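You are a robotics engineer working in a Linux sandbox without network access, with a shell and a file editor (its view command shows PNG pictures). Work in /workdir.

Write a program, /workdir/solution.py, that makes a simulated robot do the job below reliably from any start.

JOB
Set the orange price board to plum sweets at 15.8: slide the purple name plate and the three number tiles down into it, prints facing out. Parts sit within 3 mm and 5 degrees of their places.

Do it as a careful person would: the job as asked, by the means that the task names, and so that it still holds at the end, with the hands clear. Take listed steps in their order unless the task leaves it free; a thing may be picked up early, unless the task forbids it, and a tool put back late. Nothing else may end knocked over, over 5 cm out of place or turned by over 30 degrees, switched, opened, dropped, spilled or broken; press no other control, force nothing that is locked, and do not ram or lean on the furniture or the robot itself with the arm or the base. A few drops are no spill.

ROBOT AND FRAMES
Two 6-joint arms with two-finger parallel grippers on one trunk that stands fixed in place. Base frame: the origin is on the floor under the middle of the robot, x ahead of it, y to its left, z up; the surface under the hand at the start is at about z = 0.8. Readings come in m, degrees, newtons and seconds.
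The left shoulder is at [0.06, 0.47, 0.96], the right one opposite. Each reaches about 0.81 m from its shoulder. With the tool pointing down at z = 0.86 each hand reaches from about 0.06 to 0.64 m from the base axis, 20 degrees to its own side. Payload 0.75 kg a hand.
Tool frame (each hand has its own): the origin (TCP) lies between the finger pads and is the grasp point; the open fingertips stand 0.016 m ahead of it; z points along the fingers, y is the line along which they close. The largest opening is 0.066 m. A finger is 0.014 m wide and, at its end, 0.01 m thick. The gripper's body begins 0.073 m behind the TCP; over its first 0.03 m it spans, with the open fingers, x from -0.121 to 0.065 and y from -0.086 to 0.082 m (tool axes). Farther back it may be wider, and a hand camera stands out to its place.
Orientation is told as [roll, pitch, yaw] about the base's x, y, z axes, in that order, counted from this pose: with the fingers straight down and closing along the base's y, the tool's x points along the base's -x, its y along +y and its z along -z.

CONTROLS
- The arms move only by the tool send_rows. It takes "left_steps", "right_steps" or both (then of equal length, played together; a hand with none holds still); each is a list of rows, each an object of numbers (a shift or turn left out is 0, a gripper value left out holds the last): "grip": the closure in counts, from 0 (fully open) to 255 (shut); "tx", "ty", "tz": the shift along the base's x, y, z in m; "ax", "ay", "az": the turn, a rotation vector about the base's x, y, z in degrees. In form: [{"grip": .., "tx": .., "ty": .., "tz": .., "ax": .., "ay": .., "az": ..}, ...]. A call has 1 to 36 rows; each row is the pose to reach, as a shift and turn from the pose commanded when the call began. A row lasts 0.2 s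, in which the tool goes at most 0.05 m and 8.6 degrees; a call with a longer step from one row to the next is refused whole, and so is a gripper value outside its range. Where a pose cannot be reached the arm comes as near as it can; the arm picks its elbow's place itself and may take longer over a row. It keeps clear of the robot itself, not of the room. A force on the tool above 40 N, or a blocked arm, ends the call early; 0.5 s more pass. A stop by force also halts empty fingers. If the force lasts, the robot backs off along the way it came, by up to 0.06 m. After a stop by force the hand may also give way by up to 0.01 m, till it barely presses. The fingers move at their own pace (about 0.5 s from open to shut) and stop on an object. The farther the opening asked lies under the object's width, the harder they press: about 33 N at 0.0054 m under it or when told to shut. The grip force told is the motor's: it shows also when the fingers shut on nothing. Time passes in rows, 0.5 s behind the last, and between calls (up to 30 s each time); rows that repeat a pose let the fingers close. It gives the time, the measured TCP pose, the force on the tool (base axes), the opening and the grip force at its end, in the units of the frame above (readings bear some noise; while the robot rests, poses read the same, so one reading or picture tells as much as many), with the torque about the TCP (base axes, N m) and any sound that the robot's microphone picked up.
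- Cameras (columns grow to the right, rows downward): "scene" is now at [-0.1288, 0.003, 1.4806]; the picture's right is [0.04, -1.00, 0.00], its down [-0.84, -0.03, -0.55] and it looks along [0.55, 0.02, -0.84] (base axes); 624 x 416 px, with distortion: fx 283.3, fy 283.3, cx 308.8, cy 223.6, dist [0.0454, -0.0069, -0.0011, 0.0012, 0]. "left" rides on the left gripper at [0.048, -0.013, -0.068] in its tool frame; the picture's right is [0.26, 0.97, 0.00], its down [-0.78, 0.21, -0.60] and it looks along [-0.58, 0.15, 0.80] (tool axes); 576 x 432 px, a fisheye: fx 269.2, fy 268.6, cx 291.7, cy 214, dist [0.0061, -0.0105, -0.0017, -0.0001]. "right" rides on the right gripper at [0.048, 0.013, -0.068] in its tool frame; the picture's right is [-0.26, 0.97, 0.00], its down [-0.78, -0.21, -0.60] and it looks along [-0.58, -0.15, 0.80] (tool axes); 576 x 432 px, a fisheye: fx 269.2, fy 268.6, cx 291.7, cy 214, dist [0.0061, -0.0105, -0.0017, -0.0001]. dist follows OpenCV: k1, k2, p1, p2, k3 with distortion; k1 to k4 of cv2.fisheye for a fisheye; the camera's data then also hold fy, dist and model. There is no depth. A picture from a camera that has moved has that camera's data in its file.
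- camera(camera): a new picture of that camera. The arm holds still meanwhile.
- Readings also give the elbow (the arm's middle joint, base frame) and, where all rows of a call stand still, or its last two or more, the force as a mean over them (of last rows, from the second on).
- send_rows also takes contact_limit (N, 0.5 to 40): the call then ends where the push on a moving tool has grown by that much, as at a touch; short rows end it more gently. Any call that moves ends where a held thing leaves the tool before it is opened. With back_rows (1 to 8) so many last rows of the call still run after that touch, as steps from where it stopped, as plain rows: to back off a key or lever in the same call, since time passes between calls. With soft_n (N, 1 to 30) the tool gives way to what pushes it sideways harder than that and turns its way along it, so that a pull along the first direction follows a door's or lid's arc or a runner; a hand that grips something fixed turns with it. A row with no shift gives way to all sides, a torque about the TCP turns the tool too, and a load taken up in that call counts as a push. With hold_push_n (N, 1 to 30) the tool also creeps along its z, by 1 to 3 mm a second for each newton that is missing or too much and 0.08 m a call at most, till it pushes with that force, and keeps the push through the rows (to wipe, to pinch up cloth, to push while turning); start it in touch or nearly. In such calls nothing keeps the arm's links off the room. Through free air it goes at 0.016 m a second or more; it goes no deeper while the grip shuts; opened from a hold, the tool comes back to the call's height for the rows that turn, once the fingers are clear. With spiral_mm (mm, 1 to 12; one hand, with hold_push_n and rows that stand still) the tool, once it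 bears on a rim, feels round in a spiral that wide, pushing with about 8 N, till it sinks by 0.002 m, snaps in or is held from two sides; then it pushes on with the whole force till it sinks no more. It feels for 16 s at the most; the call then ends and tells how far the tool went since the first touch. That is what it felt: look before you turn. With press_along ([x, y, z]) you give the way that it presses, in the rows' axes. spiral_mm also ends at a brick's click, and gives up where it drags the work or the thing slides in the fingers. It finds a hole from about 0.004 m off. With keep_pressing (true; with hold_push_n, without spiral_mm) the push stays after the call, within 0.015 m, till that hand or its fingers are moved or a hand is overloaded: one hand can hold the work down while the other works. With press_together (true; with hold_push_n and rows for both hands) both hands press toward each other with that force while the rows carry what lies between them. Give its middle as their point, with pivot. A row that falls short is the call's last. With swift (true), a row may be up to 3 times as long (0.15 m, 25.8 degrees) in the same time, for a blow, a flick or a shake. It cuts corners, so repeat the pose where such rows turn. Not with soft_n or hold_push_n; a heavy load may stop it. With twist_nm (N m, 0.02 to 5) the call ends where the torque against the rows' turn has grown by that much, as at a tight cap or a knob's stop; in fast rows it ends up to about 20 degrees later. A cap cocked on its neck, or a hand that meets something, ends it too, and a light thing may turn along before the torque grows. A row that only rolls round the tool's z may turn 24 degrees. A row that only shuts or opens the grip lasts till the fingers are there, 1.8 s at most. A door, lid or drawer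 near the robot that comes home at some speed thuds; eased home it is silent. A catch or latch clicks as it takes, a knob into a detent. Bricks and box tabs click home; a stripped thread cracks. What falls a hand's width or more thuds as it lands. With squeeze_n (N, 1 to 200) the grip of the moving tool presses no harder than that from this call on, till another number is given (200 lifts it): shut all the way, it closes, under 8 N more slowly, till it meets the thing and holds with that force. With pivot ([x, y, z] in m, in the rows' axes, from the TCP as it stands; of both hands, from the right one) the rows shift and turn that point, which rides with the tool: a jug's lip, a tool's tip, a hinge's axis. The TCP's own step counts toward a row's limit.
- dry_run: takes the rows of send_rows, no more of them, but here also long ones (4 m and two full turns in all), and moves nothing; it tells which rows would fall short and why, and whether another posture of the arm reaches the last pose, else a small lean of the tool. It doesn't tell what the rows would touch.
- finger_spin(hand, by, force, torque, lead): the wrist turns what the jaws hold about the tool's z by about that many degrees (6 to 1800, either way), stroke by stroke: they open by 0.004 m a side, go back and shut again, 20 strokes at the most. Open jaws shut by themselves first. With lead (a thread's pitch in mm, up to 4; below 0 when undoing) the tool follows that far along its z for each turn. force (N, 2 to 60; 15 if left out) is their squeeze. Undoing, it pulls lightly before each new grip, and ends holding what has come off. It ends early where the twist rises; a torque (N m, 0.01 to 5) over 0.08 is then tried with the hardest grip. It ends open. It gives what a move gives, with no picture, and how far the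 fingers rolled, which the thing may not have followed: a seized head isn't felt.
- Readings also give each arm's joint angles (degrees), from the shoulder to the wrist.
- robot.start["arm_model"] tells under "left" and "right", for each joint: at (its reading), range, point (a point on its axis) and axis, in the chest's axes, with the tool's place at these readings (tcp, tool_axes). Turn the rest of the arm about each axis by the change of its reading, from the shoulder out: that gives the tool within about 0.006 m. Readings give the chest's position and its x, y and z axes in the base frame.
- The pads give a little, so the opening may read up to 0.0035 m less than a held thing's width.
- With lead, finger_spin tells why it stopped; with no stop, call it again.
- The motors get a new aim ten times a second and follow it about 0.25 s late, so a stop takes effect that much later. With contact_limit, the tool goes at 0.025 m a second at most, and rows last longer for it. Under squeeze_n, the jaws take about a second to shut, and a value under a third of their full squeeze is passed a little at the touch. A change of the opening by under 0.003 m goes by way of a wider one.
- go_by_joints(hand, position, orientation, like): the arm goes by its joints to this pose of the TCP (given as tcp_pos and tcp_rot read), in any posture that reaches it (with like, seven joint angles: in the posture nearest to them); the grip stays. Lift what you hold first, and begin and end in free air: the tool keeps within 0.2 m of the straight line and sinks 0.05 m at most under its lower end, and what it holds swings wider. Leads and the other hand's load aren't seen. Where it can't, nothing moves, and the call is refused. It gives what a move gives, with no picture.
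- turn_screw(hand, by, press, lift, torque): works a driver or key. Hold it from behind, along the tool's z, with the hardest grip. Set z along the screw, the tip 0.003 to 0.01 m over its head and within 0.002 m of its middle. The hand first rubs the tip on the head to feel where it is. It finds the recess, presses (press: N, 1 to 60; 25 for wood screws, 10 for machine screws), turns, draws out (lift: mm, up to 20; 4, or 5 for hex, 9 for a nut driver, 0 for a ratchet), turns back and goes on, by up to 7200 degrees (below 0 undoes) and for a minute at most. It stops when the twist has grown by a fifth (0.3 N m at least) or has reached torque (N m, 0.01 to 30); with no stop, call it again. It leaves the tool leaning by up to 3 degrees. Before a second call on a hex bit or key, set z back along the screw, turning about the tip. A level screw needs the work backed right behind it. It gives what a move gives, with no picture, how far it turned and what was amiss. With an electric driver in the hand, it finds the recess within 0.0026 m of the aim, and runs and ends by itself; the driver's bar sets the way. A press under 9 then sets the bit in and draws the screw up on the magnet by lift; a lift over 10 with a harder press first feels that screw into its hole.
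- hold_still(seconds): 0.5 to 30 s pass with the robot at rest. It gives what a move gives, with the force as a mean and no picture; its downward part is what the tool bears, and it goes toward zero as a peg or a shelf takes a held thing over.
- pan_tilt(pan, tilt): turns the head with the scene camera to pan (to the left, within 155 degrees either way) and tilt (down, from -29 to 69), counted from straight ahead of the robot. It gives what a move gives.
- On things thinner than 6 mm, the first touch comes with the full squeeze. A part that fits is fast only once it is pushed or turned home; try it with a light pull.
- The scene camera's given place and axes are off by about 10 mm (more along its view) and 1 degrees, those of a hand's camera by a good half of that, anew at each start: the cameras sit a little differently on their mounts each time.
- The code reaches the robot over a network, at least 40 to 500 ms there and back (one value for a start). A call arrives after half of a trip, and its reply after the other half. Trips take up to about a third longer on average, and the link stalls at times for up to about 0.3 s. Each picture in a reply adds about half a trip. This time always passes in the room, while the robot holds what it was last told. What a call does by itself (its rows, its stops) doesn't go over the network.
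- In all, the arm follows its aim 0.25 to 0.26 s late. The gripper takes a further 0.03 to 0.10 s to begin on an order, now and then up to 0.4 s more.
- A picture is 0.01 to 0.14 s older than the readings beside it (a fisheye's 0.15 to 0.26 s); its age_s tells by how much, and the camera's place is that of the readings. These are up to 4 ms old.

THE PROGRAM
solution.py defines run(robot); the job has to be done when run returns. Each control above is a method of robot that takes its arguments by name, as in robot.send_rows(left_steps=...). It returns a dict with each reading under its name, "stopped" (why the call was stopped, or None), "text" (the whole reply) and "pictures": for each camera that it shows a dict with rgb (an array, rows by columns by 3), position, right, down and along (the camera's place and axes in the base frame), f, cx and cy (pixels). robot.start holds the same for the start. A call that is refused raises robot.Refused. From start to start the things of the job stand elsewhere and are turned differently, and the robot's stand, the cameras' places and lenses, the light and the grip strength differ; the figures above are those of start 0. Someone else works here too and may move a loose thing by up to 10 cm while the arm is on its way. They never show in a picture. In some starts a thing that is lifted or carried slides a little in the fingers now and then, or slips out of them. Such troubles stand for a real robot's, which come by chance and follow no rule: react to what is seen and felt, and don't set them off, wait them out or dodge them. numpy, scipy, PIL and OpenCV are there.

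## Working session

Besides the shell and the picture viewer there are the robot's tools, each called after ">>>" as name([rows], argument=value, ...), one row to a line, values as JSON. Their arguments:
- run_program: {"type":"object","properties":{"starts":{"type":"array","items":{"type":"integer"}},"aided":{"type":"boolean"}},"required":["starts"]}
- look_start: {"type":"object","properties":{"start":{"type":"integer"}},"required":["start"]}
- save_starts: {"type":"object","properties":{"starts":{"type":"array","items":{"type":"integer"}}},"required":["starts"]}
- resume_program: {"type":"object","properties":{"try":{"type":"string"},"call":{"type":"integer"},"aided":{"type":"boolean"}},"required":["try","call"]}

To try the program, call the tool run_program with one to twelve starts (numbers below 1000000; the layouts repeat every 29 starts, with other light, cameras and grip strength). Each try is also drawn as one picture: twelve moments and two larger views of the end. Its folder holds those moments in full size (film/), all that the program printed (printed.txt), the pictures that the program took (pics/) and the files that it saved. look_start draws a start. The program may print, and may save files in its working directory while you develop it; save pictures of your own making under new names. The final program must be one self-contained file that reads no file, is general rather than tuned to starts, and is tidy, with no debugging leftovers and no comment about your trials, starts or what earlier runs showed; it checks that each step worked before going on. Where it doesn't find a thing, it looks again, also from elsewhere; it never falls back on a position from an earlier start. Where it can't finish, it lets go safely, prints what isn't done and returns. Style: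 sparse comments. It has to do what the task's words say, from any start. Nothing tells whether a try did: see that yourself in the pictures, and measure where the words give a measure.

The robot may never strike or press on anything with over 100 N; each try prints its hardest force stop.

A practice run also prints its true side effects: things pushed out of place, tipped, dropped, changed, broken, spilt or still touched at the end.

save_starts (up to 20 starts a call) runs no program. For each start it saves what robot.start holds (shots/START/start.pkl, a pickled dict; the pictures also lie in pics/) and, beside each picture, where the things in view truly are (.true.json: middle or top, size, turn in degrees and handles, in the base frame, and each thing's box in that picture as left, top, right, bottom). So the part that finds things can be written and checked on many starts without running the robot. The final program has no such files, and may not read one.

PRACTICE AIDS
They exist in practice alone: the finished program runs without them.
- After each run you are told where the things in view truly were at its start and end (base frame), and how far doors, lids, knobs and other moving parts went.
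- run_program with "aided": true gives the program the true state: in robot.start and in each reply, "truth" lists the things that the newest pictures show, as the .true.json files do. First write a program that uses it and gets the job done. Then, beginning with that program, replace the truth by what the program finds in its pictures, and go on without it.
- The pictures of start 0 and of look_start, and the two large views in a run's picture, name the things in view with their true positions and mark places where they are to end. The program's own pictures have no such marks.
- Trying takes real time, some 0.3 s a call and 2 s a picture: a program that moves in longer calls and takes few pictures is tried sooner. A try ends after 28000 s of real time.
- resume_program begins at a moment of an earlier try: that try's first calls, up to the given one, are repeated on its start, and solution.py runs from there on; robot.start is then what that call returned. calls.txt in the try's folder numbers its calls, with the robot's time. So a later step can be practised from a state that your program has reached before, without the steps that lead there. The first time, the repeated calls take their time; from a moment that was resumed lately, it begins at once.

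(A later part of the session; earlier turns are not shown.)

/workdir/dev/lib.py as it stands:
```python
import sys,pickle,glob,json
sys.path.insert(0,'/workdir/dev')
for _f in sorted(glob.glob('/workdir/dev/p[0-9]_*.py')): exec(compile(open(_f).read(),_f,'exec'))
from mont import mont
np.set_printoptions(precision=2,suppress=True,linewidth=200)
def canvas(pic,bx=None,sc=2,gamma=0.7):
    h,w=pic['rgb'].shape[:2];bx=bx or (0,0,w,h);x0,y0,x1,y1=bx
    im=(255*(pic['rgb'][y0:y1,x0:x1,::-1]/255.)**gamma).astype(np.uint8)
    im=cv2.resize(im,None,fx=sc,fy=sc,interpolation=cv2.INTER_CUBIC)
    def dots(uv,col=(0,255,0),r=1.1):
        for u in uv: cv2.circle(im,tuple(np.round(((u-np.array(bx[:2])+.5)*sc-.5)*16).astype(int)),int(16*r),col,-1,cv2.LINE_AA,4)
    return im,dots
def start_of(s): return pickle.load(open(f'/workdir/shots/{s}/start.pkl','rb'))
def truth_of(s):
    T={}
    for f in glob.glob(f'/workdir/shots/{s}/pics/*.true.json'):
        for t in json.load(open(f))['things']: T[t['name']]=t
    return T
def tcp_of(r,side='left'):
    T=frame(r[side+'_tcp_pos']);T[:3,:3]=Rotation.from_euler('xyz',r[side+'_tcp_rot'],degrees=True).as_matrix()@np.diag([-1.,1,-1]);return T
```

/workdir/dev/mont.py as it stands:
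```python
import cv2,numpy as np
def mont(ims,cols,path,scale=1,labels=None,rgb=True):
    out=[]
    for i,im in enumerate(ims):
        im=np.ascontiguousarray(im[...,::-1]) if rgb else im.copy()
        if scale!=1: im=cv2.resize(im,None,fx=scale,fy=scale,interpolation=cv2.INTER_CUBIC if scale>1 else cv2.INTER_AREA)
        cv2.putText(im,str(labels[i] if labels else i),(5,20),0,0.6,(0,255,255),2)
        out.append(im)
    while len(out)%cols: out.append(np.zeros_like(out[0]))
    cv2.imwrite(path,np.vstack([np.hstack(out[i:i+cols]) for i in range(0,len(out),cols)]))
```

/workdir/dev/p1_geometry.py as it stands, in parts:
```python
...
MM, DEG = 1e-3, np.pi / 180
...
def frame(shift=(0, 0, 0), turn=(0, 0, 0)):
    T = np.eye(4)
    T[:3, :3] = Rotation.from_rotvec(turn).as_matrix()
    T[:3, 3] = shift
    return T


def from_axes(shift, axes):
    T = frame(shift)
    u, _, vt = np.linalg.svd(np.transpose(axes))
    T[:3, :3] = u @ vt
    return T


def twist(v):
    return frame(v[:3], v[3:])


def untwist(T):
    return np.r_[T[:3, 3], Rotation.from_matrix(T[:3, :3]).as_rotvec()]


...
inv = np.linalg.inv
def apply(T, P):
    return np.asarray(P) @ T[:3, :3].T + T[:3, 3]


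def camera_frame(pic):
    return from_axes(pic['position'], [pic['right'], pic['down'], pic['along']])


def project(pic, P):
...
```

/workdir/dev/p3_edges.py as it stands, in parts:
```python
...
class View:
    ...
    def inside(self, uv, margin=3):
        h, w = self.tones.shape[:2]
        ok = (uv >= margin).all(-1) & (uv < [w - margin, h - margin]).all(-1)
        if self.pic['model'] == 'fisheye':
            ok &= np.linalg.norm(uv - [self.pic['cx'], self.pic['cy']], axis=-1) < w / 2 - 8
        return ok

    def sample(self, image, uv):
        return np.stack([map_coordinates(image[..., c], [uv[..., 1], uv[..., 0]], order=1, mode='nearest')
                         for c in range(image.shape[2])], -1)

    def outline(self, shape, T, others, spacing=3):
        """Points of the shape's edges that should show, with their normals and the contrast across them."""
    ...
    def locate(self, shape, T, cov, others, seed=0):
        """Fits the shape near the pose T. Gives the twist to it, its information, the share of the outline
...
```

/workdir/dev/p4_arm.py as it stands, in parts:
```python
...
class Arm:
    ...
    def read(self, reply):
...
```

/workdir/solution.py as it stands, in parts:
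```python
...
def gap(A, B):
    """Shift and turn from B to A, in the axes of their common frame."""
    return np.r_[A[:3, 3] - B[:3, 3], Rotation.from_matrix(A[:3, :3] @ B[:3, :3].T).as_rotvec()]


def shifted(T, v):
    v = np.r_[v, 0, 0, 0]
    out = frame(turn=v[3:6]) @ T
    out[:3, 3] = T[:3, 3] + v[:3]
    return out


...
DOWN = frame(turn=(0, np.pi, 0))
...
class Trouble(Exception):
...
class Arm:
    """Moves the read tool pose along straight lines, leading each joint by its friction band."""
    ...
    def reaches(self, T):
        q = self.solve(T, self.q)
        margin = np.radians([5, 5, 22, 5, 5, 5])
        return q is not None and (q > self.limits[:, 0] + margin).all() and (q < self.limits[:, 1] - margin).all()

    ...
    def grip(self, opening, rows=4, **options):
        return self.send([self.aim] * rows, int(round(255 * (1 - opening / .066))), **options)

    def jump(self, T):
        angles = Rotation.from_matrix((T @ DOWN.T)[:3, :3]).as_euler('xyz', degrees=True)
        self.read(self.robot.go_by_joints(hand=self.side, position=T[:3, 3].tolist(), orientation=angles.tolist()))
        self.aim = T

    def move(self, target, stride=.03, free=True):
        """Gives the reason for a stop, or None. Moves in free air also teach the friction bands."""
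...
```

```bash
cd /workdir; cat > dev/p2_shapes.py <<'E'


# ---------------------------------------------------------------- shapes (mm)

TABLE, FOOT, ORANGE, WOOD, GROOVE, WHITE, BRIGHT, SHADED, PURPLE, GREEN, FINGER, HIDDEN = range(12)
# Lightness and redness of each surface, the counter's lightness being 1.
LOOKS = np.array([[1, 0], [.3, 0], [.5, .8], [.58, .5], [.2, .25], [.74, -.1], [1.05, -.08], [.42, -.05],
                  [.4, -.3], [.4, .05], [.12, 0], [0, 0]])
HEIGHT, TILE, PLATE = 80, 40, 70
HOLDER_FLOOR, HOLDER_TOP, BOARD_FLOOR, BOARD_TOP = 5, 16, 14, 66
SLOTS = {'purple': 75.25, '1': 12.75, '5': -34.75, '8': -90.25}


class Shape:
    """Convex solids, each given as a surface and a stack of rectangles (x0, x1, y0, y1, z)."""

    def __init__(self, solids, front=None, top=None):
        self.solids, edges = [], []
        for surface, stack in solids:
            V = np.array([(x, y, z) for x0, x1, y0, y1, z in stack for x in (x0, x1) for y in (y0, y1)]) * MM
            hull = ConvexHull(V)
            planes = np.unique(hull.equations.round(7), axis=0)
            surfaces = np.select([planes[:, 0] < -.99, planes[:, 2] > .99], [front or surface, top or surface], surface)
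            self.solids.append((planes, surfaces))
            for i, corners in enumerate(hull.simplices):
                for k, j in enumerate(hull.neighbors[i]):
                    if j > i and surface != HIDDEN and hull.equations[i, :3] @ hull.equations[j, :3] < .999:
                        edges.append(V[np.delete(corners, k)])
        self.edges = np.array(edges)


def block(x, y, z):
    return [(*x, *y, z[0]), (*x, *y, z[1])]


def board_shape():
    ribs = [(-117, -111), (-69.5, -55.5), (-14, -8), (33.5, 39.5), (111, 117)]
    solids = [(FOOT, block((-36, 36), (-122, 122), (0, 14))),
              (ORANGE, block((2.5, 5.5), (-117, 117), (14, 63)) + [(4, 5.5, -117, 117, 66)])]
    for a, b in ribs:
        inner_a, inner_b = a > -117, b < 117
        lip = (a - 4 * inner_a, b + 4 * inner_b)
        solids += [(ORANGE, block((-2.5, 2.5), (a, b), (14, 63)) + [(-2.5, 2.5, a + 1.5 * inner_a, b - 1.5 * inner_b, 66)]),
                   (ORANGE, block((-5.5, -2.5), lip, (14, 63)) + [(-5.5, -4, *lip, 66)])]
    return Shape(solids)


def holder_shape():
    return Shape([(WOOD, block((-22, 22), (-235, 235), (0, HOLDER_TOP)))])


def part_shape(name, top=BRIGHT):
    """A plate or tile, standing on its origin with its print toward -x."""
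    half = (TILE if name.isdigit() else PLATE) / 2
    front = {'purple': PURPLE, 'green': GREEN}.get(name)
    return Shape([(WHITE, block((-2, 2), (-half, half), (0, HEIGHT)))], front, top)


def finger_shape(opening):
    solids, h = [], opening / MM * .514 + .66
    for s in (-1, 1):
        root = (-16.2, 16.2, s * (h + 2.2), s * (h + 15.6), -25)
        solids += [(FINGER, [(-5.2, 5.2, s * h, s * (h + 1.65), 18.7), root]),
                   (HIDDEN, [root] + block((-50, 26), (s * (h + 2), s * (h + 45)), (-36, -58)))]
    return Shape(solids)
E
cat > dev/p5_belief.py <<'E'


# ---------------------------------------------------------------- what is known of the poses

UNITS = np.repeat([MM, DEG], 3)


def adjoint(T):
    R = T[:3, :3]
    return np.block([[R, np.cross(T[:3, 3], R.T).T], [np.zeros((3, 3)), R]])


class Belief:
    """Named poses with one covariance over all their twists; spreads are given in mm and degrees."""

    def __init__(self):
        self.pose, self.rows, self.cov = {}, {}, np.zeros((0, 0))

    def put(self, name, T, spread):
        if name not in self.rows:
            self.rows[name] = slice(len(self.cov), len(self.cov) + 6)
            self.cov = np.pad(self.cov, (0, 6))
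        self.pose[name], self.cov[self.rows[name]], self.cov[:, self.rows[name]] = T, 0, 0
        self.loosen(name, spread)

    def loosen(self, name, spread, about=np.eye(4)):
        root = adjoint(about) * (spread * UNITS)
        self.cov[self.rows[name], self.rows[name]] += root @ root.T

    def chain(self, links):
        """The product of the links (a pose, a name, or '-name' for its inverse) and its twist per error."""
        T, H = np.eye(4), np.zeros((6, len(self.cov)))
        for link in links:
            name = link.lstrip('-') if isinstance(link, str) else None
            step = link if name is None else self.pose[name] if name == link else inv(self.pose[name])
            if name and name != link:
                H[:, self.rows[name]] -= np.eye(6)
            T, H = T @ step, adjoint(inv(step)) @ H
            if name and name == link:
                H[:, self.rows[name]] += np.eye(6)
        return T, H

    def update(self, H, cov, v, info):
        gain = self.cov @ H.T @ inv(cov)
        self.cov -= gain @ (cov - inv(info + inv(cov))) @ gain.T
        for name, rows in self.rows.items():
            self.pose[name] = self.pose[name] @ twist(gain[rows] @ v)
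E
cat > /tmp/a.py <<'E'
exec(open('/workdir/dev/lib.py').read())
TABLE_Z=.8
def colour_mask(view, surface):
    r,g,b=np.moveaxis(view.rgb,2,0)+1e-3
    if surface==ORANGE: return (g<.6*r)&(b<.9*g)&(r>.3)
    return (g>.66*r)&(g<.9*r)&(b<.85*g)&(b>.35*r)&(r>.3)
def spot(view, camera, surface, height, length):
    cell=4
    x,y=np.meshgrid(np.arange(50,800,cell),np.arange(-400,750,cell),indexing='ij')
    P=apply(inv(camera),np.dstack([x*MM,y*MM,np.full(x.shape,TABLE_Z+height*MM)]))
    uv=project(view.pic,P)
    ground=view.sample(colour_mask(view,surface)[...,None].astype(np.float32),uv)[...,0]*view.inside(uv)*(P[...,2]>0)
    dx,dy=np.mgrid[-70:71,-70:71]*cell
    best=(0,None)
    for yaw in np.arange(-40,41,2)*DEG:
        across,along=abs(dx*np.cos(yaw)+dy*np.sin(yaw)),abs(dy*np.cos(yaw)-dx*np.sin(yaw))
        core=(across<14)&(along<length/2)
        kernel=(1.5*core-.5*((across<14)&(along<length/2+40)))/core.sum()
        score=cv2.filter2D(ground,-1,kernel,borderType=cv2.BORDER_CONSTANT)
        k=np.unravel_index(score.argmax(),score.shape)
        if score[k]>best[0]: best=(score[k],frame([x[k]*MM,y[k]*MM,TABLE_Z],[0,0,yaw]))
    return best
import time
for s in range(29):
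    p=start_of(s)['pictures']['scene'];v=View(p);T=truth_of(s);o=[]
    t=time.time()
    for nm,a in (('price board',(ORANGE,45,234)),('tile holder',(WOOD,12,470))):
        sc,P=spot(v,camera_frame(p),*a)
        o+=[sc,*((P[:2,3]-T[nm]['centre'][:2])/MM),untwist(P)[5]/DEG-T[nm]['yaw']-90]
    print(s,np.array(o),round(time.time()-t,2))
E
python /tmp/a.py
```

```text
0 [  0.98   9.    14.     0.     0.92 -11.     8.     1.  ] 0.87Traceback (most recent call last):
  File "/tmp/a.py", line 29, in <module>
    o+=[sc,*((P[:2,3]-T[nm]['centre'][:2])/MM),untwist(P)[5]/DEG-T[nm]['yaw']-90]
                      ~^^^^
KeyError: 'price board'
```

```bash
cd /workdir; sed -i "s/^        o+=\[sc,/        if nm not in T: o+=[sc,0,0,0];continue\n        o+=[sc,/" /tmp/a.py; python /tmp/a.py
```

```text
0 [  0.98   9.    14.     0.     0.92 -11.     8.     1.  ] 0.99
1 [ 0.99  0.    0.    0.    0.87 -8.   11.    0.  ] 0.93
2 [0.98 0.   0.   0.   0.83 0.   0.   0.  ] 0.9
3 [  0.97  -9.     2.     0.     0.86 -24.    -5.     2.  ] 0.91
4 [ 0.98  0.    0.    0.    0.89 -8.   22.    1.  ] 0.83
5 [ 0.99 15.    6.   -2.    0.83 -4.    3.   -1.  ] 0.92
6 [  0.98   1.     4.    -2.     0.88 -13.     4.     1.  ] 0.88
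7 [ 0.98  5.   -6.   -4.    0.86 -2.   -6.    0.  ] 0.88
8 [  0.97 -19.     4.    -4.     0.84 -29.     5.    -1.  ] 0.82
9 [  0.99   1.   -10.    -2.     0.87 -18.    -9.    -2.  ] 0.84
10 [  0.96   1.   -10.    -4.     0.86 -12.   -14.     0.  ] 0.89
11 [  0.98  -1.    30.    -2.     0.88 -13.    25.     0.  ] 0.9
12 [ 0.98  3.   16.    0.    0.89  0.    0.    0.  ] 0.86
13 [ 0.98 19.   -2.   -2.    0.89  3.   -8.   -1.  ] 0.82
14 [ 0.98 13.    6.   -2.    0.89 -5.    2.    1.  ] 0.92
15 [  0.99  -5.     2.    -2.     0.93 -15.     7.    -1.  ] 0.92
16 [0.98 0.   0.   0.   0.94 0.   0.   0.  ] 0.85
17 [  0.97   0.     0.     0.     0.85 -16.    -3.     1.  ] 0.89
18 [ 0.99 13.   -6.   -2.    0.88 -1.   -7.    1.  ] 0.9
19 [  0.98   1.    10.    -4.     0.86 -11.     4.     0.  ] 0.85
20 [ 0.98 35.   10.    0.    0.9   8.    5.    0.  ] 0.76
21 [  0.98   5.   -14.    -2.     0.89  -6.   -16.     1.  ] 0.83
22 [0.98 0.   0.   0.   0.87 0.   0.   0.  ] 0.76
23 [ 0.98  0.    0.    0.    0.87 -9.   -2.    0.  ] 0.81
24 [  0.98  -5.     6.    -2.     0.86 -25.     1.    -1.  ] 0.88
25 [ 0.98  9.   -2.   -2.    0.89 -2.    0.   -1.  ] 0.86
26 [ 0.98  7.   26.   -4.    0.9  -7.   28.   -1.  ] 0.84
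27 [  0.98  -3.    -2.    -2.     0.88 -19.    -9.     1.  ] 0.77
28 [  0.98   9.    10.    -4.     0.92 -12.    13.    -2.  ] 0.75
```

```bash
cd /workdir; cat > dev/p6_find.py <<'E'


# ---------------------------------------------------------------- finding things by colour and print

TABLE_Z = .8


def spot(view, camera, surface, height, length):
    """Rough pose of the long orange or wooden thing on the counter, or None."""
    r, g, b = np.moveaxis(view.rgb, 2, 0)
    mask = (g < .6 * r) if surface == ORANGE else (g > .66 * r) & (g < .9 * r) & (b > .35 * r)
    mask &= (b < .88 * g) & (r > .3)
    x, y = np.mgrid[50:800:4, -400:750:4] * MM
    P = apply(inv(camera), np.dstack([x, y, np.full(x.shape, TABLE_Z + height * MM)]))
    uv = project(view.pic, P)
    ground = view.sample(mask[..., None].astype(np.float32), uv)[..., 0] * (view.inside(uv) & (P[..., 2] > 0))
    dx, dy = np.mgrid[-70:71, -70:71] * 4
    best, pose = .5, None
    for yaw in np.arange(-40, 41, 2) * DEG:
        line, along = abs(dx * np.cos(yaw) + dy * np.sin(yaw)) < 14, abs(dy * np.cos(yaw) - dx * np.sin(yaw))
        core = line & (along < length / 2)
        kernel = (1.5 * core - .5 * (line & (along < length / 2 + 40))) / core.sum()
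        score = cv2.filter2D(ground, -1, kernel, borderType=cv2.BORDER_CONSTANT)
        k = np.unravel_index(score.argmax(), score.shape)
        if score[k] > best:
            best, pose = score[k], frame((x[k], y[k], TABLE_Z), (0, 0, yaw))
    return pose


def front_view(view, T, half):
    """The upright plane through the pose T as seen from -x, at one pixel to the millimetre."""
    z, y = np.mgrid[HEIGHT:0:-1, half:-half:-1] - .5
    uv = project(view.pic, apply(T, np.dstack([np.full(y.shape, -2), y, z]) * MM))
    return (view.sample(view.rgb, uv) * view.inside(uv)[..., None]).astype(np.float32)
E
cat > /tmp/a.py <<'E'
exec(open('/workdir/dev/lib.py').read())
log=pickle.load(open('runs/006_start0/log.pkl','rb'))
M=from_axes([.04756,-.01262,-.06765],[[0.2559, 0.9667, -0.0002], [-0.7756, 0.2052, -0.597], [-0.5771, 0.1529, 0.8023]])
B=Belief();B.put('mount',M,[3,4,6,.6,.6,.6]);B.put('hand',np.eye(4),[5,5,5,3,3,3])
pic=log[3][2]['pictures']['left'];v=View(pic);read=camera_frame(pic)@inv(M)
eye=['-mount','-hand',inv(read)]
bodies={'fingers':(finger_shape(.066),['-mount'])}
def fit(n):
    sh,l=bodies[n];T,H=B.chain(l);cov=H@B.cov@H.T+np.diag(.05*UNITS)**2
    w,info,q,N=v.locate(sh,T,cov,[(s,B.chain(k)[0]) for m,(s,k) in bodies.items() if m!=n])
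    print(n,w/UNITS,q,N);B.update(H,cov,w,info)
fit('fingers')
cam=inv(B.chain(eye)[0])
for n,sh,a in (('board',board_shape(),(ORANGE,45,234)),('holder',holder_shape(),(WOOD,12,470))):
    P=spot(v,cam,*a);print(P[:3,3],untwist(P)[5]/DEG);B.put(n,P,[10,10,.2,.1,.1,3]);bodies[n]=(sh,eye+[n])
for n in ('holder','board','holder'): fit(n)
print(untwist(B.pose['hand'])/UNITS,untwist(B.pose['holder'])/UNITS,untwist(B.pose['board'])/UNITS)
im,dots=canvas(pic,(40,0,540,250),3,.9)
for n,(sh,l) in bodies.items(): dots(v.outline(sh,B.chain(l)[0],[(s,B.chain(k)[0]) for m,(s,k) in bodies.items() if m!=n])[1])
st=front_view(v,B.chain(eye+['holder',frame([0,0,.005])])[0],250);np.save('/tmp/strip.npy',st)
cv2.imwrite('/tmp/m1.png',np.vstack([im,cv2.resize(np.clip(st[...,::-1]*220,0,255).astype(np.uint8),None,fx=3,fy=3)]))
E
python /tmp/a.py; fc-list | grep -i dejavu | head -3; python -c "import matplotlib;print(matplotlib.__file__)"
```

```text
fingers [ 5.12  1.73  3.88 -0.82  0.59 -0.05] 0.958041958041958 143
[0.44 0.23 0.8 ] 0.0
[0.33 0.2  0.8 ] 0.0
holder [12.25  1.32 -3.15  0.12 -0.85  0.04] 0.6630434782608695 276
board [-7.82 28.6  -7.   -0.09  2.95  0.65] 0.6859903381642513 207
holder [ 0.12  0.22  0.31 -0.1  -0.24 -0.04] 0.6618181818181819 275
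[ 4.61 -4.53 -3.99  0.24 -1.88  1.37] [343.96 196.78 800.05   0.     0.    -1.46] [441.32 249.38 799.95  -0.    -0.01  -0.83]bash: fc-list: command not found
Traceback (most recent call last):
  File "<string>", line 1, in <module>
    import matplotlib;print(matplotlib.__file__)
    ^^^^^^^^^^^^^^^^^
ModuleNotFoundError: No module named 'matplotlib'
```

View /tmp/m1.png

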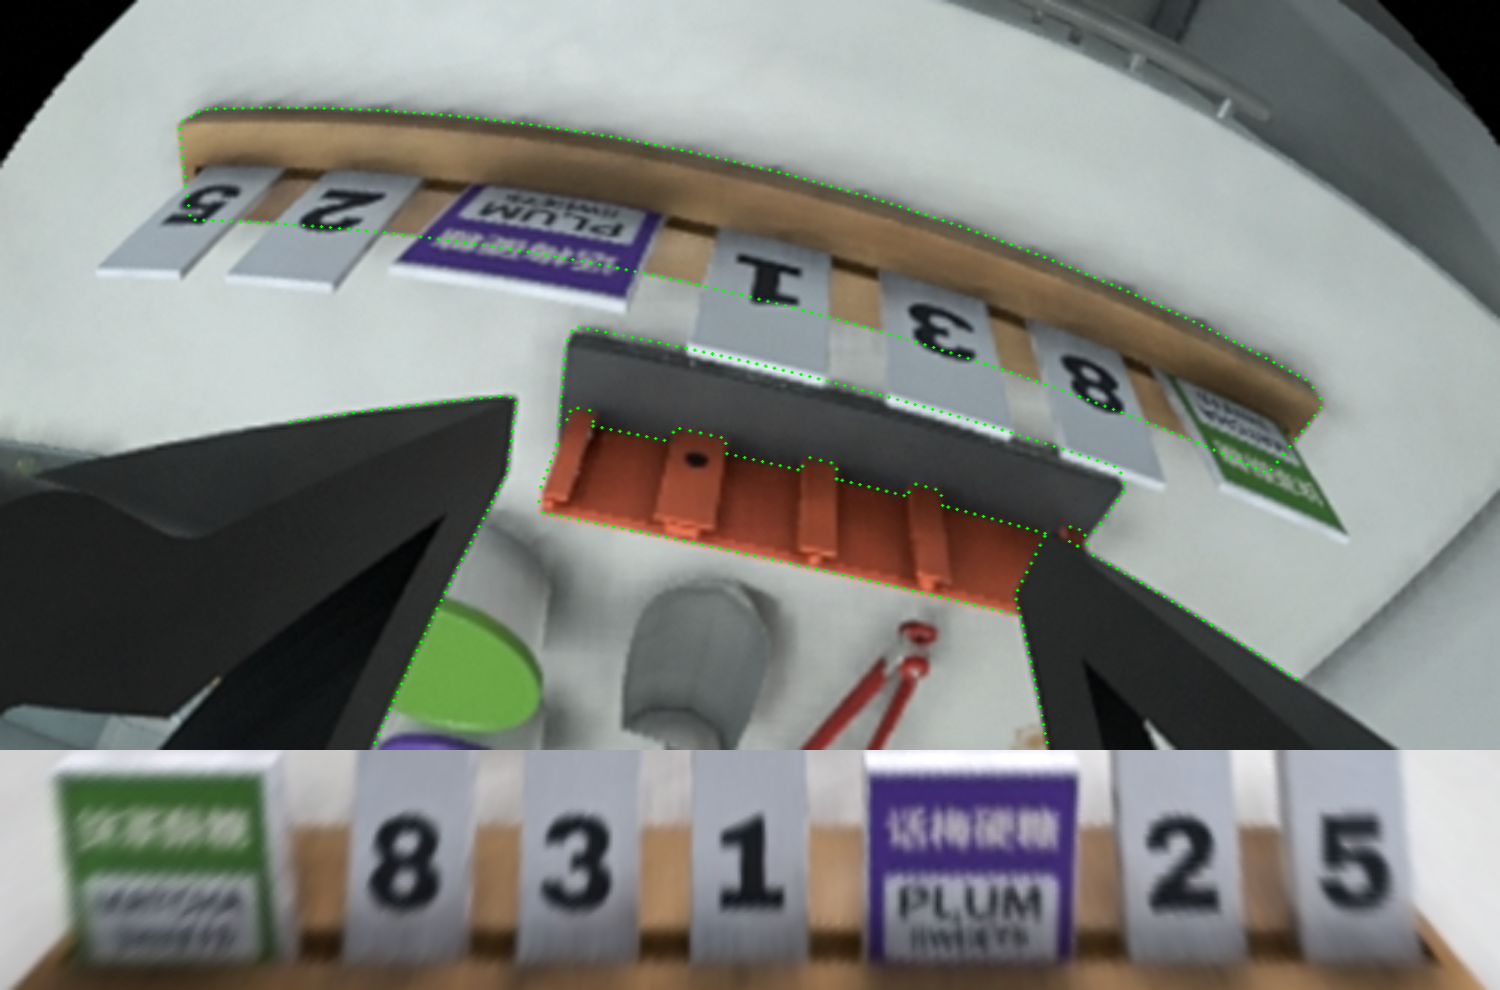

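```bash
cd /workdir; cat > /tmp/b.py <<'E'
import numpy as np,cv2
st=np.load('/tmp/strip.npy');L=st.mean(2)
for d,c in (('8',135),('3',193),('1',250),('2',394),('5',451)):
    w=L[18:58,c-16:c+16]<.42
    ys,xs=np.nonzero(w);print(d,xs.min()+c-16,xs.max()+c-16,ys.min()+18,ys.max()+18)
    cx=(xs.min()+xs.max()+1)/2+c-16;cy=(ys.min()+ys.max()+1)/2+18
    p=cv2.getRectSubPix(L,(24,33),(cx-.5,cy-.5));p=cv2.resize(p,(8,11),interpolation=cv2.INTER_AREA)<.42
    print(np.packbits(p,1).tobytes().hex());print('\n'.join(''.join('#' if x else '.' for x in r) for r in p))
print(st[10:20,295:350].mean((0,1)),st[10:18,30:80].mean((0,1)),st[8:18,240:260].mean((0,1)))
E
python /tmp/b.py | paste -sd' ' | fold -w 200
```

```text
8 123 145 22 54 1c7e63677e7e67e7ff7e3c ...###.. .######. .##...## .##..### .######. .######. .##..### ###..### ######## .######. ..####.. 3 181 203 22 53 3c7e66060e1e0607ef7e3c ..####.. .######. .##..
##. .....##. ....###. ...####. .....##. .....### ###.#### .######. ..####.. 1 240 260 22 53 083878381818181c7e7f7e ....#... ..###... .####... ..###... ...##... ...##... ...##... ...###.. .######. .###
#### .######. 2 383 405 23 53 387ec6460e1c18787fff76 ..###... .######. ##...##. .#...##. ....###. ...###.. ...##... .####... .####### ######## .###.##. 5 441 462 23 52 5cfcf8e07c6e0747e67e18 .#.###.. 
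######.. #####... ###..... .#####.. .##.###. .....### .#...### ###..##. .######. ...##... [0.30107927 0.22335906 0.52153724] [0.26400128 0.42554826 0.22404929] [0.7444857  0.76321566 0.81291634]
```

```bash
cd /workdir; cat > /tmp/b.py <<'E'
import numpy as np,cv2
st=np.load('/tmp/strip.npy');L=st.mean(2);art=[]
for d,c in (('1',250),('2',394),('3',193),('5',451),('8',135)):
    w=L[18:58,c-16:c+16]<.42
    ys,xs=np.nonzero(w)
    cx=(xs.min()+xs.max()+1)/2+c-16;cy=(ys.min()+ys.max()+1)/2+18
    p=cv2.getRectSubPix(L,(24,32),(cx-.5,cy-.5));p=cv2.resize(p,(12,16),interpolation=cv2.INTER_AREA)<.44
    print(repr(d)+':',repr(np.packbits(p).tobytes().hex())+',');art.append([''.join('#' if x else '.' for x in r) for r in p])
for r in zip(*art): print('  '.join(r))
E
python /tmp/b.py
```

```text
'1': '0300703f07f07f00f00f00f00f00f00f00f07fe7ff7fe7fe',
'2': '1f07fc7fcf1ee1e01e03c03c0780f03e07f07fefff7ff7fe',
'3': '1f83fc7fe71e00e01e03c07c07e01e00fe1ff3effe7fc1f8',
'5': '7f87fc7fc7f07007307fc7fe31e00e00ef0e79e7fe3fc0f0',
'8': '0fc3fe3ff78f78f38e3fe3fe7fe78ff8ff9ffff7fe7fc1f8',
......##....  ...#####....  ...######...  .########...  ....######..
.....###....  .#########..  ..########..  .#########..  ..#########.
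..######....  .#########..  .##########.  .#########..  ..##########
.#######....  ####...####.  .###...####.  .#######....  .####...####
.#######....  ###....####.  ........###.  .###........  .####...####
....####....  .......####.  .......####.  .###..##....  ..###...###.
....####....  ......####..  ......####..  .#########..  ..#########.
....####....  ......####..  .....#####..  .##########.  ..#########.
....####....  .....####...  .....######.  ..##...####.  .##########.
....####....  ....####....  .......####.  ........###.  .####...####
....####....  ..#####.....  ........####  ........###.  #####...####
....####....  .#######....  ###....#####  ####....###.  #####..#####
.##########.  .##########.  ####..#####.  .####..####.  ############
.###########  ############  ###########.  .##########.  .##########.
.##########.  .###########  .#########..  ..########..  .#########..
.##########.  .##########.  ...######...  ....####....  ...######...
```

```bash
cd /workdir; python - <<'E'
import re
s=open('dev/p5_belief.py').read()
a=s.index('    def chain');b=s.index('    def update')
s=s[:a]+'''    def chain(self, links):
        """The product of the links (names or fixed poses), and its twist per twist of the named poses."""
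        T, H = np.eye(4), np.zeros((6, len(self.cov)))
        for link in links:
            named = isinstance(link, str)
            step = self.pose[link] if named else link
            T, H = T @ step, adjoint(inv(step)) @ H
            if named:
                H[:, self.rows[link]] += np.eye(6)
        return T, H

'''+s[b:]
open('dev/p5_belief.py','w').write(s)
E
cat > dev/p6_find.py <<'E'


# ---------------------------------------------------------------- finding things by colour and print

TABLE_Z = .8
# Digits as bitmaps of 16 rows by 12 columns, 2 mm to the cell.
GLYPHS = {'1': '0300703f07f07f00f00f00f00f00f00f00f07fe7ff7fe7fe',
          '2': '1f07fc7fcf1ee1e01e03c03c0780f03e07f07fefff7ff7fe',
          '3': '1f83fc7fe71e00e01e03c07c07e01e00fe1ff3effe7fc1f8',
          '5': '7f87fc7fc7f07007307fc7fe31e00e00ef0e79e7fe3fc0f0',
          '8': '0fc3fe3ff78f78f38e3fe3fe7fe78ff8ff9ffff7fe7fc1f8'}


def spot(view, camera, name):
    """Rough pose of the orange board or the wooden holder on the counter, or None."""
    r, g, b = np.moveaxis(view.rgb, 2, 0)
    if name == 'board':
        mask, height, length = g < .6 * r, 45, 234
    else:
        mask, height, length = (g > .66 * r) & (g < .9 * r) & (b > .35 * r), 12, 470
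    evidence = np.where(mask & (b < .88 * g) & (r > .3), 1, -.5 * (r > .3)).astype(np.float32)
    x, y = np.mgrid[50:800:4, -400:750:4] * MM
    P = apply(inv(camera), np.dstack([x, y, np.full(x.shape, TABLE_Z + height * MM)]))
    uv = project(view.pic, P)
    ground = view.sample(evidence[..., None], uv)[..., 0] * (view.inside(uv) & (P[..., 2] > 0))
    dx, dy = np.mgrid[-65:66, -65:66] * 4
    best, pose = .35, None
    for yaw in np.arange(-40, 41, 2) * DEG:
        bar = (abs(dx * np.cos(yaw) + dy * np.sin(yaw)) < 14) & (abs(dy * np.cos(yaw) - dx * np.sin(yaw)) < length / 2)
        score = cv2.filter2D(ground, -1, bar / bar.sum(), borderType=cv2.BORDER_CONSTANT)
        k = np.unravel_index(score.argmax(), score.shape)
        if score[k] > best:
            best, pose = score[k], frame((x[k], y[k], TABLE_Z), (0, 0, yaw))
    return pose


def read_row(view, T, half):
    """Places (mm along y) of the prints that stand in a row on the y axis of the pose T, facing -x."""
    z, y = np.mgrid[HEIGHT:0:-1, half:-half:-1] - .5
    uv = project(view.pic, apply(T, np.dstack([np.full(y.shape, -2), y, z]) * MM))
    row = (view.sample(view.rgb, uv) * view.inside(uv)[..., None]).astype(np.float32)
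    r, g, b = np.moveaxis(row[8:38], 2, 0)
    scores = {name: np.convolve(mask.mean(0), np.hanning(PLATE) / 20, 'same') for name, mask in
              (('purple', (b > 1.3 * g) & (r > g)), ('green', (g > 1.15 * r) & (g > 1.2 * b)))}
    found = {name: y[0, score > .6 * score.max()].mean() for name, score in scores.items() if score.max() > .5}
    scores = {}
    for digit, bits in GLYPHS.items():
        ink = np.unpackbits(np.frombuffer(bytes.fromhex(bits), np.uint8)).reshape(16, 12).astype(np.float32)
        glyph = cv2.GaussianBlur(np.pad(np.kron(ink, np.ones((2, 2), np.float32)), 4), (0, 0), 1.2)
        match = cv2.matchTemplate(-row[8:70].mean(2), glyph, cv2.TM_CCOEFF_NORMED).max(0)
        scores[digit] = np.pad(match, (16, 15))
    rival = cv2.dilate(np.max(list(scores.values()), 0)[None], np.ones((1, 31)))[0]
    for digit, score in scores.items():
        score = score * (score >= rival)
        if score.max() > .65:
            found[digit] = y[0, score.argmax()]
    return found
E
cat > dev/p7_job.py <<'E'


# ---------------------------------------------------------------- the job

GRASP_HEIGHT, CARRY_HEIGHT = 75, 110


def place(x=0, y=0, z=0, roll=0, pitch=0, yaw=0):
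    return twist(np.array([x, y, z, roll, pitch, yaw]) * UNITS)


class Job:
    """The poses form a tree: camera, fingers, the error of the read tool pose, board and holder, parts."""

    def __init__(self, robot):
        self.robot, self.arm, self.belief = robot, Arm(robot, 'left'), Belief()
        self.mount = inv(self.arm.pose) @ camera_frame(robot.start['pictures']['left'])
        self.belief.put('fingers', inv(self.mount), [4, 4, 6, .7, .7, .7])
        self.belief.put('error', np.eye(4), [5, 5, 5, 3, 3, 3])
        self.shapes, self.parents = {}, {}
        self.seen_from, self.view = self.arm.pose, None

    def links(self, name):
        if name == 'fingers':
            return [name]
        if name == 'base':
            return ['fingers', 'error', inv(self.seen_from)]
        return self.links(self.parents[name]) + [name]

    def put(self, name, parent, shape, T, spread):
        self.shapes[name], self.parents[name] = shape, parent
        self.belief.put(name, T, spread)

    def look(self):
        pic = self.robot.camera(camera='left')['pictures']['left']
        pose = camera_frame(pic) @ inv(self.mount)
        way = gap(pose, self.seen_from) / UNITS
        far, turned = np.linalg.norm(way[:3]), np.linalg.norm(way[3:])
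        self.belief.loosen('error', np.repeat([.1 + .015 * far + .04 * turned, .03 + .005 * far + .03 * turned], 3))
        self.seen_from, self.view = pose, View(pic)
        self.shapes['fingers'] = finger_shape(self.arm.opening)

    def fit(self, name, least=.65):
        """Refines the poses by the thing's outline in the last picture; tells whether it was seen."""
        T, H = self.belief.chain(self.links(name))
        cov = H @ self.belief.cov @ H.T + np.diag(.05 * UNITS) ** 2
        others = [(shape, self.belief.chain(self.links(other))[0]) for other, shape in self.shapes.items() if other != name]
        v, info, share, count = self.view.locate(self.shapes[name], T, cov, others)
        seen = share >= least and count >= 20
        if seen:
            self.belief.update(H, cov, v, info)
        return seen

    def go(self, T, stride=.03, free=True):
        if self.arm.move(T @ self.belief.pose['error'], stride, free):
            raise Trouble('the hand was stopped on its way')

    def tool(self):
        return self.arm.pose @ inv(self.belief.pose['error'])

    def rise(self, height):
        lack = TABLE_Z + height * MM - self.tool()[2, 3]
        if lack > 2 * MM:
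            self.go(shifted(self.tool(), (0, 0, lack)), .015, False)

    def scan(self, name):
        """Rough pose from the head's camera, looking around where needed."""
        for aim in (None, (20, 50), (0, 60), (40, 50), (-25, 50)):
            if aim:
                self.robot.pan_tilt(pan=aim[0], tilt=aim[1])
            pic = self.robot.camera(camera='scene')['pictures']['scene']
            pose = spot(View(pic), camera_frame(pic), name)
            if pose is not None:
                return pose
        raise Trouble(f'the {name} was not found')

    def survey(self, holder):
        self.go(holder @ place(-60, 0, 220, pitch=-15) @ DOWN)
        self.look()
        self.fit('fingers')
        camera = inv(self.belief.chain(self.links('base'))[0])
        for name, shape in (('holder', holder_shape()), ('board', board_shape())):
            pose = spot(self.view, camera, name)
            if pose is None:
                raise Trouble(f'the {name} was not found')
            self.put(name, 'base', shape, pose, [10, 10, .2, .1, .1, 3])
        if not self.fit('holder', .5):
            raise Trouble('the holder was not found')
        row = read_row(self.view, self.belief.chain(self.links('holder') + [place(z=HOLDER_FLOOR)])[0], 240)
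        for name, y in row.items():
            self.put(name, 'holder', part_shape(name), place(0, y, HOLDER_FLOOR), [.3, 2.5, .2, .2, 3, .3])
        for name in row:
            self.fit(name, .5)
        if not self.fit('board'):
            raise Trouble('the board was not found')

    def grasp_on(self, part):
        """The tool's pose on the upright part, leaning along the row as far as the reach calls for."""
        for lean in (8, 14, 20, 26):
            grasp = place(0, 2, GRASP_HEIGHT, roll=-lean) @ place(yaw=-90) @ DOWN
            if all(self.arm.reaches(place(z=z) @ part @ grasp @ self.belief.pose['error']) for z in (0, CARRY_HEIGHT)):
                return grasp
        raise Trouble('a part is out of reach')

    def pick(self, name):
        def upright():
            return self.belief.pose['holder'] @ place(0, self.belief.pose[name][1, 3] / MM, HOLDER_FLOOR)

        grasp = self.grasp_on(upright())
        for height, stride in ((60, .03), (0, .01)):
            self.go(place(z=height) @ upright() @ grasp, stride)
            self.look()
            if not (self.fit('holder') and self.fit(name, .5)):
                raise Trouble('the part is gone')
        self.settle(lambda: upright() @ grasp, inv(grasp) @ place(z=GRASP_HEIGHT), .8)
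        held = inv(self.tool()) @ upright()
        self.arm.grip(0)
        if self.arm.opening < 1.5 * MM:
            raise Trouble('the fingers shut on nothing')
        # The pads lay the part into the plane between them.
        held = shifted(held, np.r_[0, 0, 0, np.cross(held[:3, 0], (0, np.sign(held[1, 0]), 0))])
        held = inv(grasp) @ place(0, *(grasp @ inv(self.tool()) @ upright())[1:3, 3] / MM)
        self.put(name, 'fingers', part_shape(name, SHADED), held, np.zeros(6))
        self.belief.loosen(name, [.7, 1.5, 1.5, 1.2, .8, .8], place(z=GRASP_HEIGHT))
        self.go(place(z=20) @ self.tool(), .005, False)
        self.go(place(z=CARRY_HEIGHT - HOLDER_FLOOR) @ upright() @ inv(held), .02)

    def settle(self, target, point, within, tries=4):
        """Repeats the move till the point, given in the tool's frame, is level with its place."""
        for _ in range(tries):
            self.go(target(), .004)
            miss = gap(self.tool() @ point, target() @ point) / UNITS
            if np.linalg.norm(miss[:2]) < within and abs(miss[2]) < 1.5 and abs(miss[3:]).max() < .6:
                return True
        return False

    def insert(self, name):
        def over(height, x=0):
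            return self.belief.pose['board'] @ place(x, SLOTS[name], BOARD_TOP + height) @ inv(self.belief.pose[name])

        def depth():
            return BOARD_TOP - (inv(self.belief.pose['board']) @ self.tool() @ self.belief.pose[name])[2, 3] / MM

        def check():
            self.look()
            self.belief.loosen(name, [.05, .3, .3, .3, .05, .05], place(z=GRASP_HEIGHT))
            if not (self.fit(name, .5) and self.fit('board')):
                raise Trouble('lost sight')

        self.go(over(CARRY_HEIGHT - BOARD_TOP, -25))
        check()
        self.go(over(35), .01)
        check()
        for attempt in range(4):
            self.go(over(10), .008)
            check()
            self.settle(lambda: over(4), self.belief.pose[name], .5)
            check()
            self.settle(lambda: over(2), self.belief.pose[name], .5)
            for goal in (2, 7, 12):
                self.go(over(-goal), .003, False)
                if depth() < goal - 4:
                    break
            else:
                break
            self.go(over(12), .005, False)
        else:
            raise Trouble('does not go in')
        for goal in (22, 32, 42, 49, 53.5):
            self.go(over(-goal), .004, False)
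        self.arm.grip(.025)
        self.put(name, 'board', part_shape(name), place(0, SLOTS[name], BOARD_FLOOR), [.4, .6, 3, .5, .7, .3])
        self.go(place(z=40) @ self.tool(), .01, False)
        self.arm.grip(.066)
        self.look()
        self.fit('board')
        self.fit(name, .5)

    def work(self):
        Arm(self.robot, 'right').jump(frame((.25, -.42, 1.1)) @ DOWN)
        holder = self.scan('holder')
        self.arm.jump(holder @ place(-60, 0, 230, pitch=-15) @ DOWN)
        self.survey(holder)
        for name in SLOTS:
            self.pick(name)
            self.insert(name)
            self.rise(CARRY_HEIGHT + GRASP_HEIGHT)
        self.go(self.belief.pose['board'] @ place(-90, 0, 220, pitch=-15) @ DOWN)
        self.look()


def run(robot):
    try:
        Job(robot).work()
    except (Trouble, robot.Refused) as trouble:
        print('Not done:', trouble)
E
sed -i '/held = shifted(held, np.r_/d' dev/p7_job.py
cat > dev/dbg.py <<'E'


import pickle, time
np.set_printoptions(precision=2,suppress=True,linewidth=200)
class Rec:
    def __init__(s, robot):
        s._r = robot; s.log = [('start', {}, robot.start)]; s.start = robot.start; s.Refused = robot.Refused
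    def __getattr__(s, n):
        def f(**k):
            r = getattr(s._r, n)(**k); s.log.append((n, k, r)); return r
        return f
_f = lambda v: '[' + ' '.join('%.1f' % x for x in v) + ']'
DBG = {'fits': [], 'last': None}
_loc = View.locate
def _locate(self, shape, T, cov, others, *a, **k):
    out = _loc(self, shape, T, cov, others, *a, **k); DBG['last'] = (out, cov, self.outline(shape, T @ twist(out[0]), others)[1]); return out
View.locate = _locate
_fit = Job.fit
def _fit2(self, name, *a, **k):
    t = time.process_time(); ok = _fit(self, name, *a, **k); (v, info, q, n), cov, uv = DBG['last']
    i = max(j for j, l in enumerate(self.robot.log) if l[0] == 'camera')
    DBG['fits'].append((i, name, uv, ok))
    print(i, 'FIT', name, 'ok' if ok else 'NO', 'q %.2f n %d' % (q, n), 'v', _f(v / UNITS), 'chi %.1f' % np.sqrt(v @ inv(cov) @ v), 'sd', _f(np.sqrt(np.diag(inv(info + inv(cov)))) / UNITS),
          'pose', _f(untwist(self.belief.pose[name]) / UNITS) if self.parents.get(name) != 'fingers' else _f(untwist(inv(self.belief.pose[name]) @ DOWN @ place(yaw=90)) / UNITS), 'E', _f(untwist(self.belief.pose['error']) / UNITS) if self.parents.get(name) == 'base' else '')
    return ok
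Job.fit = _fit2
_go = Job.go
def _go2(self, T, *a, **k):
    try: return _go(self, T, *a, **k)
    finally:
        p = place(z=75)
        print(len(self.robot.log) - 1, 'go', _f(T[:3, 3] / MM), 'miss', _f(gap(self.tool() @ p, T @ p) / UNITS), 'F', _f(self.arm.force), 'w %.1f' % (self.arm.opening / MM))
Job.go = _go2
_run = run
def run(robot):
    robot = Rec(robot)
    try: _run(robot)
    finally:
        if not hasattr(robot._r, 'replay'):
            pickle.dump(robot.log, open('log.pkl', 'wb')); pickle.dump(DBG['fits'], open('fits.pkl', 'wb'))
E
cat > dev/build.sh <<'E'
cd /workdir; cat dev/p[1-9]_*.py > solution.py; [ "$1" = final ] || cat dev/dbg.py >> solution.py
E
cat > dev/show.py <<'E'
exec(open('/workdir/dev/lib.py').read())
d=glob.glob('/workdir/runs/%s*'%sys.argv[1])[0]
log=pickle.load(open(d+'/log.pkl','rb'));fits=pickle.load(open(sys.argv[5] if len(sys.argv)>5 else d+'/fits.pkl','rb'))
ids=[i for i,l in enumerate(log) if l[0]=='camera' and 'left' in l[2]['pictures']] if sys.argv[2]=='all' else eval(sys.argv[2]+',')
bx=eval(sys.argv[3]) if len(sys.argv)>3 else (140,0,460,220);sc=float(sys.argv[4]) if len(sys.argv)>4 else 1.5
ims=[]
for i in ids:
    im,dots=canvas(list(log[i][2]['pictures'].values())[0],bx,sc,.8)
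    for j,n,uv,ok in fits:
        if j==i: dots(uv,(0,0,255) if not ok else (0,255,0) if n in('board','holder','fingers') else (255,0,255),.8)
    ims.append(im)
mont(ims,min(len(ims),max(1,int(2000//ims[0].shape[1]))),'/tmp/m1.png',labels=list(ids),rgb=False)
E
sh dev/build.sh; python -c "import ast;ast.parse(open('solution.py').read())"
```

```text
(no output)
```

>>> run_program(starts=[0])

```text
start 0: the program ran to its end; ended at 255 s after 144 calls; force stops 0; side effects: none; picture: runs/008_start0/film.png
truly, at the start (base frame, m): purple name plate middle [0.346, 0.123, 0.845], turned -91.0 degrees; number one tile middle [0.351, 0.196, 0.845], turned -91.0 degrees; number five tile middle [0.349, -0.008, 0.845], turned -91.0 degrees; number eight tile middle [0.352, 0.312, 0.845], turned -91.0 degrees; number two tile middle [0.35, 0.05, 0.845], turned -91.0 degrees; green name plate middle [0.348, 0.385, 0.845], turned -91.0 degrees; number three tile middle [0.352, 0.254, 0.845], turned -91.0 degrees; tile holder middle [0.349, 0.196, 0.808], turned -91.0 degrees; price board middle [0.445, 0.25, 0.833], turned -90.0 degrees; green tub lid middle [0.58, 0.08, 0.864], turned -90.0 degrees; green sweet middle [0.571, -0.036, 0.839], turned 54.0 degrees; green sweet middle [0.55, -0.087, 0.825], turned -1.0 degrees; green sweet middle [0.558, -0.109, 0.851], turned -124.0 degrees; green sweet middle [0.572, -0.054, 0.837], turned 171.0 degrees; green sweet middle [0.548, -0.145, 0.853], turned -168.0 degrees; green sweet middle [0.57, -0.059, 0.818], turned 98.0 degrees
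truly, at the end (base frame, m): purple name plate middle [0.445, 0.325, 0.854], turned -90.0 degrees; number one tile middle [0.445, 0.263, 0.854], turned -90.0 degrees; number five tile middle [0.445, 0.216, 0.854], turned -90.0 degrees; number eight tile middle [0.445, 0.16, 0.854], turned -91.0 degrees; number three tile middle [0.353, 0.249, 0.845], turned -90.0 degrees; green name plate middle [0.348, 0.385, 0.845], turned -90.0 degrees; tile holder middle [0.349, 0.196, 0.808], turned -90.0 degrees; price board middle [0.445, 0.25, 0.833], turned -90.0 degrees; number two tile middle [0.348, 0.117, 0.825], turned -92.0 degrees; green tub lid middle [0.58, 0.08, 0.864], turned -90.0 degrees; tub with the green lid middle [0.58, 0.08, 0.833], turned -90.0 degrees; sweet scoop middle [0.65, 0.215, 0.821], turned 2.0 degrees; tongs middle [0.676, 0.339, 0.815], turned 0.0 degrees; green sweet middle [0.571, -0.036, 0.839], turned 54.0 degrees; top drawer middle [0.59, 0.298, 0.688], slid to 0.0 (shut 0.0, open 0.695); green sweet middle [0.599, -0.022, 0.829], turned 179.0 degrees
truly, parts that move: spray bottle trigger turns from 0 (shut) to 20 (open) degrees: -0 at the start, -0 to -0 on the way, -0 at the end; top drawer slides from 0 (shut) to 695 (open) mm: 0 at the start, 0 to 0 on the way, 0 at the end; second drawer slides from 0 (shut) to 695 (open) mm: 0 at the start, 0 to 0 on the way, 0 at the end
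8 ok q 0.86 n 70 v [0.0 -0.1 -0.1 0.0 0.0 -0.1] chi 0.3 sd [0.1 0.4 1.2 0.4 0.2 0.3] pose [0.3 2.2 73.9 -7.5 -0.4 0.0] E 
120 FIT board ok q 0.92 n 165 v [-0.3 -0.2 -0.0 -0.1 -0.1 0.1] chi 0.6 sd [0.2 0.3 0.7 0.4 0.2 0.2] pose [440.8 258.0 799.9 -0.0 -0.0 0.1] E [-4.4 5.4 -1.3 3.6 -2.4 -0.1]
121 go [441.2 170.1 943.9] miss [0.5 0.8 -0.8 0.3 -0.1 -0.1] F [7.5 -4.7 0.5] w 2.8
122 go [441.2 170.1 943.9] miss [-0.5 0.2 -1.7 0.1 0.0 -0.0] F [7.1 -5.5 -0.4] w 2.8
123 go [441.2 170.1 943.9] miss [-1.2 0.4 -1.5 0.0 0.3 0.1] F [2.0 -1.1 -3.5] w 2.8
124 go [441.2 170.1 943.9] miss [1.4 -1.2 1.5 -0.3 -0.2 0.1] F [-3.4 2.6 -2.0] w 2.8
125 FIT 8 ok q 0.90 n 70 v [-0.0 -0.0 -0.2 0.0 0.0 -0.1] chi 0.3 sd [0.1 0.4 1.2 0.4 0.2 0.3] pose [0.2 2.3 74.0 -7.6 -0.4 0.1] E 
125 FIT board ok q 0.95 n 163 v [-0.1 -0.0 -0.0 -0.0 -0.0 0.0] chi 0.4 sd [0.2 0.3 0.6 0.3 0.1 0.1] pose [440.8 258.0 799.9 -0.0 -0.0 0.1] E [-4.3 5.3 -1.3 3.6 -2.5 -0.1]
126 go [441.2 170.1 942.0] miss [0.9 0.1 0.1 -0.0 -0.1 -0.0] F [3.8 -1.0 0.5] w 2.8
127 go [441.2 170.1 942.0] miss [-0.3 1.2 -1.6 0.2 0.1 0.1] F [3.9 -2.5 0.7] w 2.8
128 go [441.2 170.1 942.0] miss [-0.5 0.8 0.3 0.2 0.2 -0.1] F [-4.3 1.5 -1.5] w 2.8
129 go [441.2 170.1 942.0] miss [0.2 -0.0 -1.4 -0.0 -0.0 0.1] F [5.7 -2.9 1.3] w 2.8
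130 go [441.2 170.1 938.0] miss [-0.1 0.2 0.7 -0.0 -0.0 0.2] F [-0.7 1.1 0.8] w 2.8
131 go [441.2 170.1 933.0] miss [0.1 -0.4 2.0 -0.0 0.2 0.2] F [-0.4 -0.4 2.6] w 2.8
132 go [441.2 170.1 928.0] miss [0.2 -0.1 1.9 -0.0 0.1 0.1] F [0.9 -1.3 2.4] w 2.8
133 go [441.2 170.1 918.0] miss [0.0 -0.2 1.7 -0.0 -0.0 0.1] F [0.4 0.2 3.0] w 2.8
134 go [441.2 170.1 908.0] miss [0.1 -0.3 1.4 0.1 -0.1 -0.0] F [-0.2 -0.2 1.9] w 2.8
135 go [441.2 170.1 898.0] miss [-0.1 -1.2 1.7 -0.3 0.1 0.2] F [-0.6 -0.8 2.4] w 2.8
136 go [441.2 170.1 891.0] miss [0.0 -1.1 1.3 -0.3 -0.1 -0.1] F [-0.3 0.2 2.4] w 2.8
137 go [441.2 170.1 886.5] miss [-0.1 -1.1 2.4 -0.2 -0.0 -0.0] F [0.8 -0.6 7.1] w 2.8
139 go [441.2 169.5 927.6] miss [0.2 0.2 -1.3 0.2 0.3 0.1] F [1.0 0.9 -2.8] w 24.6
141 FIT board ok q 0.93 n 176 v [0.1 0.0 -0.0 -0.1 -0.0 0.1] chi 0.5 sd [0.2 0.3 0.6 0.3 0.1 0.1] pose [440.8 258.0 799.9 -0.0 -0.0 0.1] E [-4.2 5.5 -1.4 3.6 -2.5 -0.2]
141 FIT 8 ok q 0.85 n 62 v [-0.0 -0.2 1.1 0.2 -0.0 -0.0] chi 0.5 sd [0.2 0.6 1.9 0.4 0.2 0.3] pose [-0.0 -90.4 15.1 0.1 -0.0 -0.0] E 
142 go [442.0 169.2 985.0] miss [0.3 0.2 -0.2 0.1 0.0 0.2] F [-0.7 0.7 -3.3] w 65.8
143 go [350.8 258.0 1019.9] miss [0.4 -1.4 5.4 -0.9 -0.4 0.2] F [5.3 -2.6 1.6] w 65.8
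```

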